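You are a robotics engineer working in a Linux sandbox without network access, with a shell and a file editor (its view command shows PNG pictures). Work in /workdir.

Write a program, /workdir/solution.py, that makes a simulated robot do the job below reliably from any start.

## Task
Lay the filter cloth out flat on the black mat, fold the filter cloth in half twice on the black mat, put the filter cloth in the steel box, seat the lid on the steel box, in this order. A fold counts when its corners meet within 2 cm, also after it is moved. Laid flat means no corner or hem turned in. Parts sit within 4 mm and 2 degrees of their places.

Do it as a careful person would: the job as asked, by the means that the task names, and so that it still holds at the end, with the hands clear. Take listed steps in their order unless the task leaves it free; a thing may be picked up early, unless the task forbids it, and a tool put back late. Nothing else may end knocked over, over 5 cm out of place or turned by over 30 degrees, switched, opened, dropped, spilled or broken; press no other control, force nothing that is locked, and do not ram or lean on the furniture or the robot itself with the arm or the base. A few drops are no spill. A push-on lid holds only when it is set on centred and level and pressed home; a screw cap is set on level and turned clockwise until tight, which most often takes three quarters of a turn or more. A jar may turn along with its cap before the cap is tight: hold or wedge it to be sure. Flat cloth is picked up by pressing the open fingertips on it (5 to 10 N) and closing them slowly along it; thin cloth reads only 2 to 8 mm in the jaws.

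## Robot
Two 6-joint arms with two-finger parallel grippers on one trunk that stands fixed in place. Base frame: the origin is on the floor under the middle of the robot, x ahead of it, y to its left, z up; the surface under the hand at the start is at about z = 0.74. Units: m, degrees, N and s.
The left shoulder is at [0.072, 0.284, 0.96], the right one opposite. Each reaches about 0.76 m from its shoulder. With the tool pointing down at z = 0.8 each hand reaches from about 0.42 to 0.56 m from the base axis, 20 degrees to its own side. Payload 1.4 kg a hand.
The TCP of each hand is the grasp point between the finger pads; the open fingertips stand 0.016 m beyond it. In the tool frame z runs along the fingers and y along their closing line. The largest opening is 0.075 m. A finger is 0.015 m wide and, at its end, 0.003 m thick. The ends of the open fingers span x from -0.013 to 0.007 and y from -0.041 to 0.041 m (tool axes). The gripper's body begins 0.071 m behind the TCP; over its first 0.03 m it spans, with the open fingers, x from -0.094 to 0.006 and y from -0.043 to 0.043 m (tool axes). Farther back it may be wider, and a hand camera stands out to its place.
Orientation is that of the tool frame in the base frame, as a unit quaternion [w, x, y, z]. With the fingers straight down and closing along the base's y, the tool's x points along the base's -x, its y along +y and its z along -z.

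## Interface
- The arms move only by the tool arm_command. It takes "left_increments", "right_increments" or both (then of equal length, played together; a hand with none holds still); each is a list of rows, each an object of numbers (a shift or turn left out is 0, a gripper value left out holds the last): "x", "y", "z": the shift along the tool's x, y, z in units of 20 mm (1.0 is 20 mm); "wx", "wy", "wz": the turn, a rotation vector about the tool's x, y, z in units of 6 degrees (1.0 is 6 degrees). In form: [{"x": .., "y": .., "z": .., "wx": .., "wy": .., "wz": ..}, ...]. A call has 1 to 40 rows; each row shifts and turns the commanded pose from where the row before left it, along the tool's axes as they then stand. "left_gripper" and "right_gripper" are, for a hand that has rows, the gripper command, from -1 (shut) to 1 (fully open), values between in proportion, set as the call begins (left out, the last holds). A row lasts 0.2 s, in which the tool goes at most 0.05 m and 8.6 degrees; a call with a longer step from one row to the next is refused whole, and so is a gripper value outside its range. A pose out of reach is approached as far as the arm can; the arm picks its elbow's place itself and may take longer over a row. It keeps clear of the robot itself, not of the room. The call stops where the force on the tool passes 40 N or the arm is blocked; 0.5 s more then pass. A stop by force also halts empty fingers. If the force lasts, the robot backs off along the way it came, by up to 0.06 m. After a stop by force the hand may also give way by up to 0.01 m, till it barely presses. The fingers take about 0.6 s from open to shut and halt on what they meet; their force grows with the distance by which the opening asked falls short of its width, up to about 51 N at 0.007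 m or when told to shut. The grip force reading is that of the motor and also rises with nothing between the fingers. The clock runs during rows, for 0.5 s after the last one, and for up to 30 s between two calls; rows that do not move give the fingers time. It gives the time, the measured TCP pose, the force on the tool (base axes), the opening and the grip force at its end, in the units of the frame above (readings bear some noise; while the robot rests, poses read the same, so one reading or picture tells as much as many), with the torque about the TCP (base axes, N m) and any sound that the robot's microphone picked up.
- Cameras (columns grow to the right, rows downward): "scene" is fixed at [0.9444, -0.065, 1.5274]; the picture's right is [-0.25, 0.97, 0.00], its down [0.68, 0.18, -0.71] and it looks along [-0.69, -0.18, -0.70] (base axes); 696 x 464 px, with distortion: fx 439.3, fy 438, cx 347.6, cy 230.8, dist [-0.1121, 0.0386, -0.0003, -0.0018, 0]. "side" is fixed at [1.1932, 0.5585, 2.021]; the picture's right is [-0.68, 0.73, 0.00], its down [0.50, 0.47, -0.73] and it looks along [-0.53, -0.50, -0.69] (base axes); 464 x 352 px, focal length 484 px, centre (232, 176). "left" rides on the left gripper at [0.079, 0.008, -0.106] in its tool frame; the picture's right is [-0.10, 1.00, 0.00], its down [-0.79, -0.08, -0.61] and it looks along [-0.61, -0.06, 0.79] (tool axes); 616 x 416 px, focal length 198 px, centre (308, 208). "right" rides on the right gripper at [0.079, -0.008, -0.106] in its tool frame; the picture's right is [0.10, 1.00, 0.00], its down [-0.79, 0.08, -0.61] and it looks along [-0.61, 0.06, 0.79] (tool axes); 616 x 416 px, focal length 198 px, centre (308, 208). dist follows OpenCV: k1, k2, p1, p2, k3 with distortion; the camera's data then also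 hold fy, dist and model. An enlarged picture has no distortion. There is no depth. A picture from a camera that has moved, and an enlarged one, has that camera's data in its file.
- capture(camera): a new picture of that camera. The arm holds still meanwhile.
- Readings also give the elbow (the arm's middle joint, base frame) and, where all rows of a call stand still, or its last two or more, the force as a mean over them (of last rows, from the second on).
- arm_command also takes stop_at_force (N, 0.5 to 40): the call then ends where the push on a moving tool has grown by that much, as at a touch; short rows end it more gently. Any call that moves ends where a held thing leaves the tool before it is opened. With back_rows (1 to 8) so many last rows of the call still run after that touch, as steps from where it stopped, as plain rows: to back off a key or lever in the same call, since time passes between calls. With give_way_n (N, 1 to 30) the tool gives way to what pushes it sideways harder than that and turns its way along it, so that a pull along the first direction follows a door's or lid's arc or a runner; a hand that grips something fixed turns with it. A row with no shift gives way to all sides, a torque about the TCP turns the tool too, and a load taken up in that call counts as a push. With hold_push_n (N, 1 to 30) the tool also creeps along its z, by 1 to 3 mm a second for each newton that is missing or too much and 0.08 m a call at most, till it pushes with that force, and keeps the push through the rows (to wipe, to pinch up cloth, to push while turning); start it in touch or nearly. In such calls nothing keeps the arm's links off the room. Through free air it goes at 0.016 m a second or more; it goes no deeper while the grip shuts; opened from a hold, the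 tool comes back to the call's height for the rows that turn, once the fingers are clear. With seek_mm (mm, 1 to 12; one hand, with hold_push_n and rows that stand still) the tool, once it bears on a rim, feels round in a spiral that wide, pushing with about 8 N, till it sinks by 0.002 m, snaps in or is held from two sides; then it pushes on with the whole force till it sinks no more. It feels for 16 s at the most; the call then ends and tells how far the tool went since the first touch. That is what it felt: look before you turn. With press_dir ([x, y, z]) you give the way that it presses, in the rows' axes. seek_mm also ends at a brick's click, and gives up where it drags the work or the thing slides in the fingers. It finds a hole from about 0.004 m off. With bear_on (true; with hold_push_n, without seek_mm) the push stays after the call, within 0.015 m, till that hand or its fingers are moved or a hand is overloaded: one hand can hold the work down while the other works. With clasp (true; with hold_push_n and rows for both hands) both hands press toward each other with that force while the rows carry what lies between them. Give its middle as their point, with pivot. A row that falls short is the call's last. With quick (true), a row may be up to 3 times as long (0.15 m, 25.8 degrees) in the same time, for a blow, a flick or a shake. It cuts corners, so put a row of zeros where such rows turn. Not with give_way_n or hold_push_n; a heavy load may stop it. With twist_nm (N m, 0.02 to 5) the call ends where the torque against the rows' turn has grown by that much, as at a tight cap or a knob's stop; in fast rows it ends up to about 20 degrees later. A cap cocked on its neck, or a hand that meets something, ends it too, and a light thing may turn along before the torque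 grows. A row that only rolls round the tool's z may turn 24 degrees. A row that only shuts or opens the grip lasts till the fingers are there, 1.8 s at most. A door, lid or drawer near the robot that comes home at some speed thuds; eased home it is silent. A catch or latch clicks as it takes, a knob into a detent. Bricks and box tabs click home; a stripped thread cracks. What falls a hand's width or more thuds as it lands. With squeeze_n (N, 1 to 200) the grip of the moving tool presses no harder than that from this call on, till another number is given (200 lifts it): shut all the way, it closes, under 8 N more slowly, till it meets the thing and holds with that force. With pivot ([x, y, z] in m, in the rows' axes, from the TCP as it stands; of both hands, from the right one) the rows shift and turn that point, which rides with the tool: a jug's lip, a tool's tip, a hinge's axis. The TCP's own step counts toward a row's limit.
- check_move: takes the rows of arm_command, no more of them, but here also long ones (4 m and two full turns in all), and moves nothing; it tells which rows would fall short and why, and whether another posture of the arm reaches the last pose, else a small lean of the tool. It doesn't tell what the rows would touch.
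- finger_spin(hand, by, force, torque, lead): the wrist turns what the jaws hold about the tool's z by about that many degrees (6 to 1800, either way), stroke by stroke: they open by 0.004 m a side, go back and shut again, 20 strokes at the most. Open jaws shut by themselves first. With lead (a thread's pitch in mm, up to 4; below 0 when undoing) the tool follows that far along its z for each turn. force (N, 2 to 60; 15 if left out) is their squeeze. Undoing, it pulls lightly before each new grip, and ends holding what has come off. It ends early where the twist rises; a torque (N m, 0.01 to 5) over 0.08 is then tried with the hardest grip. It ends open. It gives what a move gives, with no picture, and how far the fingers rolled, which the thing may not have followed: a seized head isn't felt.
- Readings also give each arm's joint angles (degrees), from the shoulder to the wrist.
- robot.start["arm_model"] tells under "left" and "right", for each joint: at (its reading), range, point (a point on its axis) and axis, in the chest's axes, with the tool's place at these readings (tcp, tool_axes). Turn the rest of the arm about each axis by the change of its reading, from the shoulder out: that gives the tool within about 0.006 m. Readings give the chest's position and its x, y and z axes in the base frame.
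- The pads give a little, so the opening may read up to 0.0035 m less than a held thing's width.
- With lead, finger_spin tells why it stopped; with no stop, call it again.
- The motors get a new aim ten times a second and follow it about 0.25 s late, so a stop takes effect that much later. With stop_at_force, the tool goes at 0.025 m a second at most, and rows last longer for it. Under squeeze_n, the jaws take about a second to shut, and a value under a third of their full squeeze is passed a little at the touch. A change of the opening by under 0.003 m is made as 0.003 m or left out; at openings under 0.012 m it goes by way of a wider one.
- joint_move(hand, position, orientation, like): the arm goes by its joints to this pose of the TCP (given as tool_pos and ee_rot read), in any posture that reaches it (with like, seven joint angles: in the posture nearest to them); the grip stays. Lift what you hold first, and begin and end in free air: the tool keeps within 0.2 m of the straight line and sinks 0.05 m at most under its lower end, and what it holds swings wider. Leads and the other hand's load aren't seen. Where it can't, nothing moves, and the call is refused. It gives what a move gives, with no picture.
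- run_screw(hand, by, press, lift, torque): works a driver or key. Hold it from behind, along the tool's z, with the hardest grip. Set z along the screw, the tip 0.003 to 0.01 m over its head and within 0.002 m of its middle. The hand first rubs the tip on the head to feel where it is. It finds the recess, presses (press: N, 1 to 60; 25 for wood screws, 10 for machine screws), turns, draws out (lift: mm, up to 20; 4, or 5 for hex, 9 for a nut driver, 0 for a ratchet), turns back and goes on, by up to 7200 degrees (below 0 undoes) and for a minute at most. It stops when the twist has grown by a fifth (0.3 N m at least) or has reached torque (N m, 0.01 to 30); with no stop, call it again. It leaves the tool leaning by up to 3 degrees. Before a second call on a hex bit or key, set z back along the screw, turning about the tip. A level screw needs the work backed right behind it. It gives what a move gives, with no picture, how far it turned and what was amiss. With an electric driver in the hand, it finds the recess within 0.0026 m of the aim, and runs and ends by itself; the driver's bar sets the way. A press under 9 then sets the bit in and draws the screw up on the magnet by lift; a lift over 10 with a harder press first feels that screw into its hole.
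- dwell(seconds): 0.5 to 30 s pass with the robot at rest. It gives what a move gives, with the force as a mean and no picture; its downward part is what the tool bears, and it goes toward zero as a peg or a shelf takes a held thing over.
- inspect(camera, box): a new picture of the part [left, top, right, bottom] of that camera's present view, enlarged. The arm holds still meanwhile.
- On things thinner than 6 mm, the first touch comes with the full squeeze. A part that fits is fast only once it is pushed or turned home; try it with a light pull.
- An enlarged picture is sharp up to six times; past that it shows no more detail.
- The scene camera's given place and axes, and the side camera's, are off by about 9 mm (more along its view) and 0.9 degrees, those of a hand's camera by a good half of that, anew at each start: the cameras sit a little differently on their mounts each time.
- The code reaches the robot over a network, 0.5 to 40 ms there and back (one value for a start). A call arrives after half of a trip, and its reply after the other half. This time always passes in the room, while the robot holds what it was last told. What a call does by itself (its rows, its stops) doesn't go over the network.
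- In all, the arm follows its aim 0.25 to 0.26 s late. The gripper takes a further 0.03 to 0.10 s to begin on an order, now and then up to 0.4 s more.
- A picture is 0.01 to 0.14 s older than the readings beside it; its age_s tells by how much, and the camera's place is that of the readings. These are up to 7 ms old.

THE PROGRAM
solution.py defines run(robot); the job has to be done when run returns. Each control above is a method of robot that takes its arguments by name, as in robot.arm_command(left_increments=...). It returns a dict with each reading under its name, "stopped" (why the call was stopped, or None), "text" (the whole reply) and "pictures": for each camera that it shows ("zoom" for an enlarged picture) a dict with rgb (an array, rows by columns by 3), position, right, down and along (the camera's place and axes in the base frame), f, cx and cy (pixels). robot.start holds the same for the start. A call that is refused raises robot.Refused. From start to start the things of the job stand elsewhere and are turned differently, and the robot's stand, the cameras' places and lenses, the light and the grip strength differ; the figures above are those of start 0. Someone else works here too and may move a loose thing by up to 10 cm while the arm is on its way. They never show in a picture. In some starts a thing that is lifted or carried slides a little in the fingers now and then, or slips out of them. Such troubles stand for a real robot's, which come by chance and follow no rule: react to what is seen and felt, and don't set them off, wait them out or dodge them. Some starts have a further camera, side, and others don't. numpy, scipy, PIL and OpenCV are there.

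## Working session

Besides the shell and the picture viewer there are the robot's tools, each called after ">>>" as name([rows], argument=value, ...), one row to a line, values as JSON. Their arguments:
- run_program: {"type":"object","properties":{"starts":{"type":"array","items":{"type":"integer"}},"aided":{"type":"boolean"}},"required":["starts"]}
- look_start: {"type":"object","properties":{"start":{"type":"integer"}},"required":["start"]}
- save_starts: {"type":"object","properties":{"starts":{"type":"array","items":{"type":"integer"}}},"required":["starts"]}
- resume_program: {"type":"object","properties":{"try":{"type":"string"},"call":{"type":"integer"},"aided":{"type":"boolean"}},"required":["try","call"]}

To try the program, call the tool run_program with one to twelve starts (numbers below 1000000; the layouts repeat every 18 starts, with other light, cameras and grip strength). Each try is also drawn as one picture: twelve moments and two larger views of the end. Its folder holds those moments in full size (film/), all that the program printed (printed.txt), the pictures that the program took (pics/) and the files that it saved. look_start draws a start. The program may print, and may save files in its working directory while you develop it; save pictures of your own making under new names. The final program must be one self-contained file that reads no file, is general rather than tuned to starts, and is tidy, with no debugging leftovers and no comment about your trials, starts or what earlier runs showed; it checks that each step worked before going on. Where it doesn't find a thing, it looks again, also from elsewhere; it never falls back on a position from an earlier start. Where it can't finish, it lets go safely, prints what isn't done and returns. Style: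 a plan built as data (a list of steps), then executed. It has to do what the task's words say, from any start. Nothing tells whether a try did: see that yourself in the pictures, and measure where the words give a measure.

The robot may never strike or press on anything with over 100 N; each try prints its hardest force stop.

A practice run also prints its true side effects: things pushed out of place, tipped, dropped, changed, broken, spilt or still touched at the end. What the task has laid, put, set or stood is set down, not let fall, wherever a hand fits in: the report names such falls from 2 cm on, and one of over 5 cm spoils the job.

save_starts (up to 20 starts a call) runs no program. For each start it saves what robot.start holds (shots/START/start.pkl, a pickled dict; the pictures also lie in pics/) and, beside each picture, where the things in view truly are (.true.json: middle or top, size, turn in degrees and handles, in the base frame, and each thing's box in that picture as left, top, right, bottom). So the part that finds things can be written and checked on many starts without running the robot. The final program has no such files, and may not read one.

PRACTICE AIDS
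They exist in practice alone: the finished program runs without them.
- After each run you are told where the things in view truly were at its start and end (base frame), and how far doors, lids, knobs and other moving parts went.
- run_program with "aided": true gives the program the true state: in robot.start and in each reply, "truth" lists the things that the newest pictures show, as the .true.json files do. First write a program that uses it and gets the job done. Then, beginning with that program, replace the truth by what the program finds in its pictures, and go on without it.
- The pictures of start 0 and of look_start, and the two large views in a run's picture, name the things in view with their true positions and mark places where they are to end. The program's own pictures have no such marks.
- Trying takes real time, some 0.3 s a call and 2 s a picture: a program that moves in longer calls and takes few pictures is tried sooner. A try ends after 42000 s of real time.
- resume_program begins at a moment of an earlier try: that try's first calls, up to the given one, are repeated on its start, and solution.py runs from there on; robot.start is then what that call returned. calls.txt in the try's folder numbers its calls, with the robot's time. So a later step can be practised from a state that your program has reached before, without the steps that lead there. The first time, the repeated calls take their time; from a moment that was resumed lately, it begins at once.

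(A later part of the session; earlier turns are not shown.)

```bash
cd /workdir && ls && ls dev | head -200 | tr '\n' ' ' && wc -l src/*.py && ls runs | tail -30 | tr '\n' ' '
```

```text
dev
pics
runs
shots
solution.py
src
start0
an1.py an10.py an100.py an101.py an102.py an103.py an104.py an105.py an106.py an107.py an11.py an12.py an13.py an14.py an15.py an16.py an17.py an18.py an19.py an2.py an20.py an21.py an22.py an23.py an24.py an25.py an26.py an27.py an28.py an29.py an3.py an30.py an31.py an32.py an33.py an34.py an35.py an36.py an37.py an38.py an4.py an40.py an41.py an42.py an43.py an44.py an45.py an46.py an47.py an48.py an49.py an5.py an50.py an51.py an52.py an53.py an54.py an55.py an56.py an57.py an58.py an59.py an6.py an60.py an61.py an62.py an63.py an64.py an65.py an66.py an67.py an68.py an69.py an7.py an70.py an71.py an72.py an73.py an74.py an75.py an76.py an77.py an78.py an79.py an8.py an80.py an81.py an82.py an83.py an84.py an85.py an86.py an87.py an88.py an89.py an9.py an90.py an91.py an92.py an93.py an94.py an95.py an96.py an97.py an98.py an99.py base0.py build.py caldata.pkl calls.py calres.pkl cond.py dry.py dry15.py dry16.py dry18.py dry19.py dry20.py dry21.py dry22.py e1.py ed.py f1feas.py f2l.py f2views.pkl fake.py fc folds.pkl harness.py k1.py k2.py k3.py k4.py k5.py k6.py k7.py k8.py k9.py kin.py last.sh lay.py limits.pkl load.py m_scene0.png m_scene1.png m_scene2.png mean_left.png mean_right.png mont.py multi.pkl open_a.pkl open_b.pkl open_c.pkl p1.py p2.py p3.py pl.py pl2.py pn.py q1.py q2.py q3.py q4.py q5.py q6.py sh.py sh2.py sol_030.py solution_x17.py src_026 src_029 src_030 src_032 src_033 src_034 src_035 src_036 src_037 src_038 src_039 src_040 src_041 src_corner_folds src_hang_f2 t.png t1.png t2.png tile.py tips.pkl tk.py tk2.py vis0.py x1.py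 x10.py x11.py x12.py x13.py x14.py x15.py x16.py    150 src/a_geometry.py
   173 src/b_pictures.py
   167 src/c_survey.py
   378 src/d_motion.py
    53 src/e_setup.py
   188 src/f_cloth_vision.py
   173 src/f_steel_vision.py
   330 src/g_cloth_hands.py
   451 src/h_cloth_steps.py
    60 src/i_box.py
   228 src/j_lid.py
   104 src/y_job.py
    11 src/z_run.py
  2466 total
039_start134 039_start135 039_start137 039_start139 039_start140 039_start142 040_start145 040_start146 040_start148 040_start149 040_start151 040_start152 040_start154 040_start156 040_start157 040_start158 040_start160 040_start161 041_start163 041_start164 041_start166 041_start167 041_start169 041_start170 041_start171 041_start172 041_start174 041_start175 041_start176 041_start178 
```

```bash
cd /workdir && cat dev/src_039/i_box.py && cat src/y_job.py src/z_run.py
```

```text
# ---------------------------------------------------------------- into the box

BOX_LIFTING = ((0.008, 0.03, 5), (0.03, 0.06, 10))
BOX_HANGING = ((0.1, 0.14, 30), (0.16, 0.235, 40), (0.16, 0.27, 20))
BOX_TRAILING = ((0.165, 0.27, 20), (0.15, 0.2, 20), (0.07, 0.135, 25), (0.02, 0.07, 36), (0, 0.025, 36))


def box_cloth(job):
    """Scoop up the four loose corners together, hang the cloth by them, and trail it along the box's diagonal."""
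    rig, box, hand = job.rig, job.box, job.rig.right
    corner = job.cloth.quad(job.site.ahead)[0 if job.hem_side > 0 else 3]
    options = [scoop for scoop in scoop_options(hand, corner, 4, (0,), (0,)) if direction(scoop.facing) @ job.site.ahead > 0]
    if not options:
        raise Failed('the folded cloth is out of reach')
    scoop = options[0]
    if not take(rig, [scoop], 0.02):
        raise Failed('the folded cloth cannot be taken')
    if not rig.line({hand: scoop.lifting(BOX_LIFTING)}, speed=0.1) or left_behind(rig, scoop, 0.19):
        lay_back(rig, [scoop])
        raise Spoilt('a layer was left behind')
    yaw = wrap(box.yaw + np.pi / 4 - heading(scoop.bisector), np.pi / 2)
    way = -direction(heading(scoop.bisector) + yaw)
    route = scoop.lifting(BOX_HANGING)
    for back, height, lean in BOX_TRAILING:
        route.append(hand.reach(at(box.middle + (0.073 - back) * way, height),
                                tipped(way, rad(lean)) @ about_z(yaw) @ scoop.axes, route[-1], np.r_[left_of(way), 0]))
    for part in (slice(0, 4), slice(4, None)):
        if not rig.line({hand: route[part]}, speed=0.14) or hand.width < HOLDING:
            raise Spoilt('the cloth was lost on the way')
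        stage_fold(part.start, [scoop])
    let_go(rig, [hand], 0.022)


def boxed(job):
    """Whether the cloth shows in the box's opening, and nowhere outside it."""
    grid = Grid(job.box.middle - 0.2, job.box.middle + 0.2, 0.002)
    beyond = job.box.outside(grid.xy)
    shown = [grid.draw(view, cloth_pixels(view) & ~view.hidden, MAT_Z + BOX_RIM) > 0.5 for view in job.views]
    inside, outside = ([(cloth & part).sum() * grid.step ** 2 for cloth in shown] for part in (beyond < 0, beyond > 0.005))
    note('boxed', np.array(inside) * 10, np.array(outside) * 10)
    return max(inside) > 0.008 and min(sorted(outside)[-2:]) < 0.0004


# ---------------------------------------------------------------- the job

TIME_LIMIT = 1800
HEAP_FOCUS, MAT_FOCUS, STEEL_FOCUS = np.array([-0.06, 0.2]), np.array([-0.02, 0.04]), np.array([0.05, -0.3])
VANTAGES = np.array([[0.0, -0.12], [0.05, -0.3], [0.2, -0.2], [-0.1, -0.35]])


class Job:
    """The robot, and the things as they were last seen."""

    def __init__(self, rig):
        self.rig, self.site, self.tries = rig, choose_site(rig), Counter()
        self.cloth = self.tips = self.box = self.lid = self.carried = None
        self.views, self.shunned, self.mended = [], [], []
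        self.lays = self.misses = self.setbacks = self.hem_side = 0
        self.shovelled = False

    def track(self, views):
        """Follow the lid and the box in these views, search for them where they have moved, and keep clear of them."""
        lid, box = self.lid, self.box
        self.lid = lid = lid and lid.half and fit_lid(views, lid) or find_lid(views, box) or lid
        if lid and lid.height < BOX_RIM:
            self.box = box = box and fit_box(hide(views, lid), box) or find_box(views, lid) or box
        if lid and box:
            self.rig.obstacles.update(box=Square(box.middle, box.yaw, BOX_HALF + 0.0015, BOX_RIM),
                                      lid=Square(lid.middle, lid.yaw, LID_HALF, lid.height),
                                      knob=Square(lid.middle, 0.0, KNOB_RADIUS, lid.height + KNOB_TOP))
            stage_things(self)

    def look(self, focus):
        """Stand back, and see the things with all cameras, closely round the focus."""
        rig = self.rig
        rig.travel({hand: watch_pose(hand, focus) for hand in rig.hands})
        hands = [view for view in map(rig.look, HANDS) if view.registered]
        steel = rig.fixed_views([at(STEEL_FOCUS)], 0.28)
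        self.views = hands + (steel if focus is STEEL_FOCUS else rig.fixed_views([at(focus)], 0.25))
        self.cloth, self.tips = cloth_outline(self.views), None
        stage(f'area {self.cloth.area:.4f}')
        self.track(steel + hands)


def steel_found(job):
    return job.box is not None and job.lid is not None


def find_steel(job):
    """Look closely for the box and the lid, each time from elsewhere."""
    rig, place = job.rig, VANTAGES[job.tries[find_steel] % len(VANTAGES)]
    rig.travel({hand: watch_pose(hand, place) for hand in rig.hands})
    job.track(rig.close_views(rig.hands, [at(STEEL_FOCUS)], 0.28))


Step = namedtuple('Step', 'name act check focus tries needs_last')
PLAN = (
    Step('find the box and the lid', find_steel, steel_found, HEAP_FOCUS, 5, False),
    Step('make room for the cloth', park_lid, lid_aside, HEAP_FOCUS, 6, False),
    Step('spread the cloth out', spread_cloth, lies_open, MAT_FOCUS, 40, False),
    Step('lay its corners flat', flatten_tips, lies_flat, MAT_FOCUS, 24, True),
    Step('turn the cloth the right way', turn_over, lies_ready, MAT_FOCUS, 2, True),
    Step('fold the cloth in half', fold_once, folded_once, MAT_FOCUS, 10, True),
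    Step('fold the cloth in half again', fold_again, folded_twice, MAT_FOCUS, 12, True),
    Step('put the cloth in the box', box_cloth, boxed, STEEL_FOCUS, 10, True),
    Step('seat the lid on the box', seat_lid, seated, STEEL_FOCUS, 8, False),
)


def free_hands(job):
    """Set down whatever the hands still hold."""
    rig, carried, job.carried = job.rig, job.carried, None
    for _ in range(3):
        if carried and carried.hand.opening == 0 and carried.held():
            with suppress(Failed):
                carried.set_down(rig, parking_place(job))
    if carried and carried.hand.opening == 0:
        leave_knob(rig)
    put_down(rig)


def execute(job, plan):
    """Try each step until its check holds, going back where earlier work has come undone; the steps left."""
    done = 0
    while done < len(plan):
        step = plan[done]
        if step.check(job):
            done += 1
        elif step.needs_last and not plan[done - 1].check(job):
            done -= 1
        elif job.tries[step.act] >= step.tries or job.rig.time > TIME_LIMIT:
            break
        else:
            job.tries[step.act] += 1
            note('####', step.name, job.tries[step.act])
            focus = step.focus
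            try:
                step.act(job)
            except (Failed, job.rig.robot.Refused) as trouble:
                print(f'{step.name}: {trouble}')
                job.setbacks += 3 if isinstance(trouble, Spoilt) else 1
                focus = MAT_FOCUS if step.needs_last else focus
            free_hands(job)
            job.look(focus)
    return plan[done:]


def run(robot):
    left = PLAN
    try:
        rig = Rig(robot, start_survey(robot))
        learn_arms(rig)
        left = execute(Job(rig), PLAN)
    except (Failed, robot.Refused) as trouble:
        print(trouble)
    print('Not done: ' + '; '.join(step.name for step in left) if left else 'Done.')
```

```bash
cd /workdir && cat src/g_cloth_hands.py
```

```text
# ---------------------------------------------------------------- handling the cloth

CLOTH_SIDE = 0.318
LAYER = 0.002
SCOOP_OPENINGS = {1: 0.034, 2: 0.04, 4: 0.058}
SCOOP_STEPS = {1: 0.0013, 2: 0.0024, 4: 0.005}
SCOOP_LEADS = {1: 0.0, 2: 0.008, 4: 0.012}
SCOOP_DEPTH = 0.62
JAW_SPEED = 0.026
PRESS_FORCE = 2.0
HOVER = 0.09
HOLDING = 0.0011
DOUBLED = 0.00205


def side_of(hand):
    return 1 if hand.name == 'left' else -1


def upright(hand, tip, facing=None, tilt=0.0):
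    """Joint angles for this place with the fingers pointing down as nearly as they can, facing so or as now."""
    way = hand.outward(tip)
    roll = np.clip(hand.q[5] if facing is None else facing - way, JOINT_LOW[5], JOINT_HIGH[5])
    guess = np.r_[hand.joints(tip, grip_axes(way, tilt))[:5], roll]
    return hand.reach(tip, grip_axes(way + roll, tilt, way), guess, np.r_[left_of(direction(way)), 0])


def watch_pose(hand, xy):
    """A pose high by the shoulder from which the hand's camera sees this place clear of the fingers."""
    way, far = hand.outward(xy), norm(xy - hand.foot[:2])
    tilt = np.clip(np.arctan2(far - 0.13, 0.45) - rad(8), rad(12), rad(45))
    return upright(hand, at(hand.foot[:2] + 0.24 * direction(way), 0.33), way, tilt)


def park_pose(hand):
    """A pose off to the arm's own side, out of the other's way and of the cameras' view."""
    way = hand.outward((0, 0)) / 4 + side_of(hand) * rad(55)
    return upright(hand, at(hand.foot[:2] + 0.27 * direction(way), 0.3), way, rad(20))


def tipped(toward, angle):
    """The turn that tips this level direction downward."""
    return turn(np.r_[left_of(toward), 0] * angle)


class Scoop:
    """A grasp in which one finger holds the cloth down and the other sweeps a corner over the mat up against it."""

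    press, aims, margin, narrowest, slide, across, thinnest = 3.0, 2, 0.006, 0.014, 0.85, 0.0, HOLDING

    def __init__(self, hand, xy, bisector, layers, swing, side, least_tilt):
        self.hand, self.bisector, self.layers, self.least_tilt = hand, bisector, layers, least_tilt
        self.opening, self.step, self.lead = SCOOP_OPENINGS[layers], SCOOP_STEPS[layers], SCOOP_LEADS[layers]
        self.swing = swing
        self.inward = direction(heading(bisector) + self.across + swing)
        self.facing = hand.outward(xy) + wrap(heading(self.inward) + side * np.pi / 2 - hand.outward(xy))
        self.aim_at(xy)

    def aim_at(self, xy):
        """Take this as the place to be grasped, and tilt the fingers until the arm has room to spare there."""
        hand, self.xy = self.hand, xy
        for self.tilt in np.arange(self.least_tilt, rad(49), rad(2)):
            self.place()
            self.axes = grip_axes(self.facing, self.tilt)
            self.q = hand.joints(at(self.middle), self.leaning(0))
            lifted = hand.joints(at(self.pinch, 0.015), self.leaning(1))
            self.possible = hand.can_take(self.q) and joint_room(lifted) > rad(2)
            if self.possible and min(self.q[2], lifted[2]) > ELBOW_SPARE:
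                break
        fingers = hand.fingers(self.q, self.opening)
        self.possible = self.possible and all(thing.gaps(fingers).min() > 0.004 for thing in hand.obstacles.values())
        self.balls = hand.balls(self.q)
        self.cost = (self.tilt / rad(30)) ** 2 + (self.swing / rad(25)) ** 2

    def place(self):
        """Set where the open fingers come down, and where they meet."""
        heel = min(self.tilt / rad(12), 1) * 0.008 * direction(self.facing)
        self.middle = (self.xy + heel + self.inward * (self.opening / 2 - self.margin)
                       + self.opening / 2 * (self.bisector - self.inward * (self.inward @ self.bisector)))
        self.pinch = self.middle + self.opening / 2 * self.inward

    @property
    def home(self):
        """Where the shut jaws put the corner back as it lay."""
        return self.xy + SCOOP_DEPTH * self.opening * self.bisector

    def leaning(self, shut):
        """Axes that keep the outer finger on the mat and the inner one on the cloth when the jaws are so far shut."""
        return tipped(self.inward, -self.step / max((1 - shut) * self.opening, self.narrowest)) @ self.axes

    def pose(self, height, xy=None, shut=0.0):
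        drop = self.step * min((1 - shut) * self.opening / self.narrowest, 1)
        tip = at(self.middle if xy is None else xy, height + 0.005 * np.sin(self.tilt) + drop / 2)
        return self.hand.reach(tip, self.leaning(shut), self.q, self.axes[:, 1])

    def sighted(self, view, within):
        """Where a view from close by shows the place to be taken; None if it is not there."""
        outline = cloth_outline([view])
        if not len(outline.points):
            return None
        corners = [corner.handle for corner in outline.corners if corner.inward @ self.bisector > 0.3]
        places = sorted(corners, key=lambda xy: norm(xy - self.xy)) + [outline.points[outline.nearest(self.xy)]]
        return next((xy for xy in places if norm(xy - self.xy) < within), None)

    def aimed(self, view, within):
        xy = self.sighted(view, within)
        if xy is not None:
            self.aim_at(xy)
        return xy is not None

    def miss(self):
        return self.hand.tip[:2] - self.middle

    def amiss(self, rig):
        return not -0.007 < self.miss() @ self.inward < 0.004 or norm(self.miss()) > 0.008

    def sweeping(self, shares):
        """Joint aims with which the sticking joints slide the fingers to their meeting place, as the jaws shut so far."""
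        hand, start = self.hand, self.hand.tip[:2]
        path = np.array([self.pose(-0.003, start + shut * (self.pinch - start), shut) for shut in shares])
        moves, usual = path[-1] - path[0], stiction(hand.q)
        ways = np.where(np.abs(moves) > rad(0.5), np.sign(moves), np.sign(hand.aim - hand.q))
        pull = hand.bearing(np.r_[self.inward, 0])
        pull = pull * self.lead / norm(hand.pose(hand.q + pull)[0] - hand.tip)
        hand.goal, hand.load = path[-1], hand.load + pull
        return list(path + hand.load + ways * usual * np.where(ways * hand.load < 0, self.slide, 1))

    def lifting(self, stops):
        """Joint angles for stops that are so far inward of the pinch, so high, and point so far toward the cloth."""
        route = [self.hand.q]
        for inward, height, lean in stops:
            route.append(self.hand.reach(at(self.pinch + inward * self.bisector, height),
                                         tipped(self.bisector, -rad(lean)) @ self.axes, route[-1], self.axes[:, 0]))
        return route[1:]

    def hem(self, toward):
        """The heading of the corner's hem that runs more nearly that way."""
        angle = wrap(heading(toward) - heading(self.bisector))
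        return heading(toward) - angle + np.copysign(np.pi / 4, angle)

    def carrying(self, hem, yaw, over, bend):
        """Axes that keep a line of this heading level, the cloth yawed, turned over about it and bent at the tips."""
        body = left_of(direction(hem)) * np.sign(left_of(direction(hem)) @ self.bisector)
        return about_z(yaw) @ tipped(body, over) @ tipped(self.inward, bend - np.pi / 2) @ self.axes


class TipScoop(Scoop):
    """A scoop of a square corner whose tip is turned in."""

    def sighted(self, view, within):
        outline = cloth_outline([view])
        corner = outline.square_corner(outline.nearest(self.xy)) if len(outline.points) > 200 else None
        if corner and corner.doubt < 20 and norm(corner.handle - self.xy) < within:
            return corner.handle
        return super().sighted(view, within)


class EdgeScoop(Scoop):
    """A scoop of a place on the cloth's edge, the bisector standing square to it."""

    def sighted(self, view, within):
        outline = cloth_outline([view])
        xy = outline.crossing(self.xy, self.bisector) if len(outline.points) else None
        return xy if xy is not None and norm(xy - self.xy) < within else None


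class Pinch(Scoop):
    """A grasp in which both fingers press on the cloth, either side of the bisector, and gather it up."""

    press, aims, across, inset = 7.0, 1, np.pi / 2, 0.05

    def place(self):
        self.middle = self.pinch = self.xy + self.inset * self.bisector
        self.step = 0.0


class LinePinch(Pinch, EdgeScoop):
    """A pinch at the end of a printed line."""

    aims, inset = 4, 0.018

    def amiss(self, rig):
        """Whether the fingertips, where they have come down, are off the edge or off the line between them."""
        across, tip = left_of(self.bisector), self.hand.tip
        line = printed_line([rig.glance(self.hand)], tip[:2], self.bisector, (0.0, 0.02), tip[2] - MAT_Z, 0.009)
        note('   line', self.hand.name[0], None if line is None else np.array([(line - self.xy) @ across, (tip[:2] - line) @ across]))
        if line is not None:
            self.xy = self.xy + ((line - self.xy) @ across) * across
            self.place()
        return not -0.007 < self.miss() @ self.bisector < 0.004 or abs(self.miss() @ across) > 0.0015


class Stroke(Scoop):
    """A press on the top layer, from which the fingertips draw it along the bisector."""

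    press, aims = 2.0, 1

    def place(self):
        self.middle = self.pinch = self.xy
        self.opening, self.step, self.lead = 0.018, 0.0, 0.0

    def draw(self, rig, length):
        """Aim farther and farther along, until the fingertips have slid so far; then lift them."""
        hand, start, ahead = self.hand, self.hand.tip[:2], length
        while (left := length - (hand.tip[:2] - start) @ self.bisector) > 0.0015 and ahead < length + 0.03:
            self.pinch, ahead = start + ahead * self.bisector, ahead + max(0.6 * left, 0.002)
            rig.command({hand: list(np.linspace(hand.aim, self.sweeping([0, 1])[-1], 4)[1:])})
            note('   drawn', np.array([(hand.tip[:2] - start) @ self.bisector, (hand.tip[:2] - start) @ left_of(self.bisector), hand.tip[2] - MAT_Z]))
        rig.line({hand: [self.pose(0.04, hand.tip[:2])]}, speed=0.08)


def scoop_options(hand, corner, layers=1, tilts=(0,), swings=(0, 15, -15, 30, -30), kind=Scoop):
    """The scoops of this corner that the hand can make, the easiest first."""
    options = [kind(hand, corner.xy, corner.inward, layers, rad(swing), side, rad(tilt))
               for swing in swings for side in (1, -1) for tilt in tilts]
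    return sorted((scoop for scoop in options if scoop.possible), key=lambda scoop: scoop.cost)


def touch_down(rig, scoops):
    """Set the open fingertips on their places, again where they miss."""
    rig.line({s.hand: [s.pose(0.024)] for s in scoops}, rows=3)
    astray, leads = scoops, dict.fromkeys(scoops, 0.0)
    for left in reversed(range(scoops[0].aims)):
        rig.line({s.hand: [s.pose(0.009, s.middle + leads[s])] for s in astray}, rows=2)
        rig.line({s.hand: [s.pose(-0.003, s.middle + leads[s])] for s in astray}, speed=0.02,
                 loads={s.hand: s.hand.bearing(-s.press * UP) for s in astray})
        note(' miss', *[np.array([s.miss() @ s.bisector, s.miss() @ left_of(s.bisector)]) for s in astray])
        astray = [s for s in astray if s.amiss(rig)]
        if not left or not astray:
            break
        leads = {s: leads[s] - 0.7 * s.miss() for s in astray}
        rig.line({s.hand: [s.pose(0.02, s.middle + leads[s])] for s in astray}, rows=2)


def sweep(rig, scoops):
    """Shut the jaws slowly while each hand follows the place where its fingers are to meet."""
    closed = JAW_SPEED * ROW_TIME * np.arange(max(s.opening for s in scoops) / JAW_SPEED / ROW_TIME + 2)
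    aims = {s.hand: s.sweeping(np.minimum(closed / s.opening, 1)) for s in scoops}
    rig.command({hand: list(np.linspace(hand.aim, path[0], 3)[1:]) for hand, path in aims.items()})
    stage_scoop('ready', scoops)
    rig.command({hand: path[1:] for hand, path in aims.items()}, **rig.set_jaws(dict.fromkeys(aims, 0.0)), squeeze_n=30)
    if max(hand.width for hand in aims) > 0.006:
        rig.rest(0.5)
    note('  swept', *[f'w{s.hand.width * 1e4:.0f} lag {(s.pinch - s.hand.tip[:2]) @ s.inward * 1e3:.0f} z{(s.hand.tip[2] - MAT_Z) * 1e3:.1f}' for s in scoops])
    stage_scoop('shut', scoops)
    for scoop in scoops:
        scoop.pinch = scoop.hand.tip[:2]
    rig.line({s.hand: [s.pose(0.016, s.pinch, 1)] for s in scoops}, speed=0.1)


def take(rig, scoops, within=0.025):
    """Look closely, set the open fingers down and sweep the cloth up; whether all hands hold it."""
    idle = {hand: park_pose(hand) for hand in rig.hands if all(s.hand is not hand for s in scoops) and hand.opening}
    for tried, steeper in enumerate((1.0, 1.4, 0.5)):
        if not rig.travel({s.hand: s.pose(HOVER) for s in scoops} | idle, openings={s.hand: s.opening for s in scoops}):
            return False
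        idle = {}
        for scoop in scoops:
            scoop.step *= steeper
            if not scoop.aimed(rig.look(scoop.hand.name), within + 0.01 * tried):
                note('aim failed')
                return False
        touch_down(rig, scoops)
        note(*[f'press {s.hand.name[0]} {(s.xy * 1e3).round()} in {np.degrees(heading(s.inward)):.0f} face {np.degrees(s.facing):.0f} tilt {np.degrees(s.tilt):.0f} z{(s.hand.tip[2] - MAT_Z) * 1e3:.0f} off {s.miss() @ s.bisector * 1e3:.0f},{s.miss() @ left_of(s.bisector) * 1e3:.0f} F{s.hand.force[2]:.0f} step {s.step * 1e3:.1f} |' for s in scoops])
        stage_scoop('down', scoops)
        sweep(rig, scoops)
        stage_scoop('held', scoops)
        scoops = [s for s in scoops if s.hand.width < s.thinnest]
        if not scoops:
            return True
        rig.line({s.hand: [s.pose(0.008, s.home, 1)] for s in scoops}, speed=0.05)
        let_go(rig, [scoop.hand for scoop in scoops])
    return False


def left_behind(rig, scoop, beyond):
    """Whether a layer sticks out so far beyond the outer finger, now that the hand has lifted the corner."""
    view, (tip, axes) = rig.glance(scoop.hand), scoop.hand.pose()
    outer = -axes[:, 1] * np.sign(scoop.axes[:2, 1] @ scoop.inward)
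    edge = largest_patch(cloth_pixels(view))[0][:, ::-1]
    stage_left(scoop, ((view.rays(edge) - unit(tip - view.place)) @ outer).max(initial=0))
    return ((view.rays(edge) - unit(tip - view.place)) @ outer > beyond).sum() > 5


def lay_back(rig, scoops):
    """Put scooped corners back where they lay."""
    rig.line({s.hand: [s.pose(0.035, s.pinch, 1), s.pose(0.01, s.home, 1)] for s in scoops}, speed=0.1)
    let_go(rig, [scoop.hand for scoop in scoops])


def let_go(rig, hands, opening=0.018):
    """Open the fingers a little and draw them back off the cloth."""
    rig.grip(dict.fromkeys(hands, opening), rows=2)
    routes = {}
    for hand in hands:
        tip, axes = hand.pose()
        routes[hand] = [hand.reach(tip - back * axes[:, 2] + up * UP, axes, hand.q)
                        for back, up in ((0.024, 0.006), (0.04, 0.03))]
    rig.line(routes, speed=0.12)


def pinch_anywhere(rig, outline):
    """Pinch the cloth up where it is deepest and a hand gets at it; that hand, or None."""
    depth = cv2.distanceTransform(np.uint8(outline.mask), cv2.DIST_L2, 3)[::12, ::12]
    cells = np.argwhere(depth > 8)
    for xy in TABLE_GRID.place(12 * cells[np.argsort(-depth[tuple(cells.T)])])[:80]:
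        hand = min(rig.hands, key=lambda hand: norm(xy - hand.foot[:2]))
        low, high = (upright(hand, at(xy, height), hand.outward(xy)) for height in (0.002, 0.12))
        clear = all(thing.gaps(hand.fingers(low, 0.04)).min() > 0.006 for thing in rig.obstacles.values())
        if clear and not rig.obstacles['lid'].outside(xy) < 0 and norm(hand.pose(low)[0] - at(xy)) < 0.006:
            rig.travel({hand: high, rig.other(hand): park_pose(rig.other(hand))}, openings={hand: 0.04})
            rig.line({hand: [upright(hand, at(xy, 0.03))]}, speed=0.12)
            rig.line({hand: [low]}, speed=0.03, loads={hand: hand.bearing(-PRESS_FORCE * UP, low)})
            rig.grip({hand: 0.0}, rows=9, squeeze_n=30)
            rig.line({hand: [high]}, speed=0.12)
            return hand if hand.width > HOLDING else None
    return None


def put_down(rig):
    """Lower whatever the hands still hold to just over the mat, and let it go."""
    for hand in rig.hands:
        if hand.opening == 0 and hand.width > HOLDING and hand.tip[2] > MAT_Z + 0.04:
            side = side_of(hand)
            place = np.clip(hand.tip[:2] * [1, side], [-0.12, 0.08], [0.05, 0.14]) * [1, side]
            rig.line({hand: [upright(hand, at(place, 0.015))]}, speed=0.15)
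        if hand.opening == 0:
            let_go(rig, [hand], 0.03)
```

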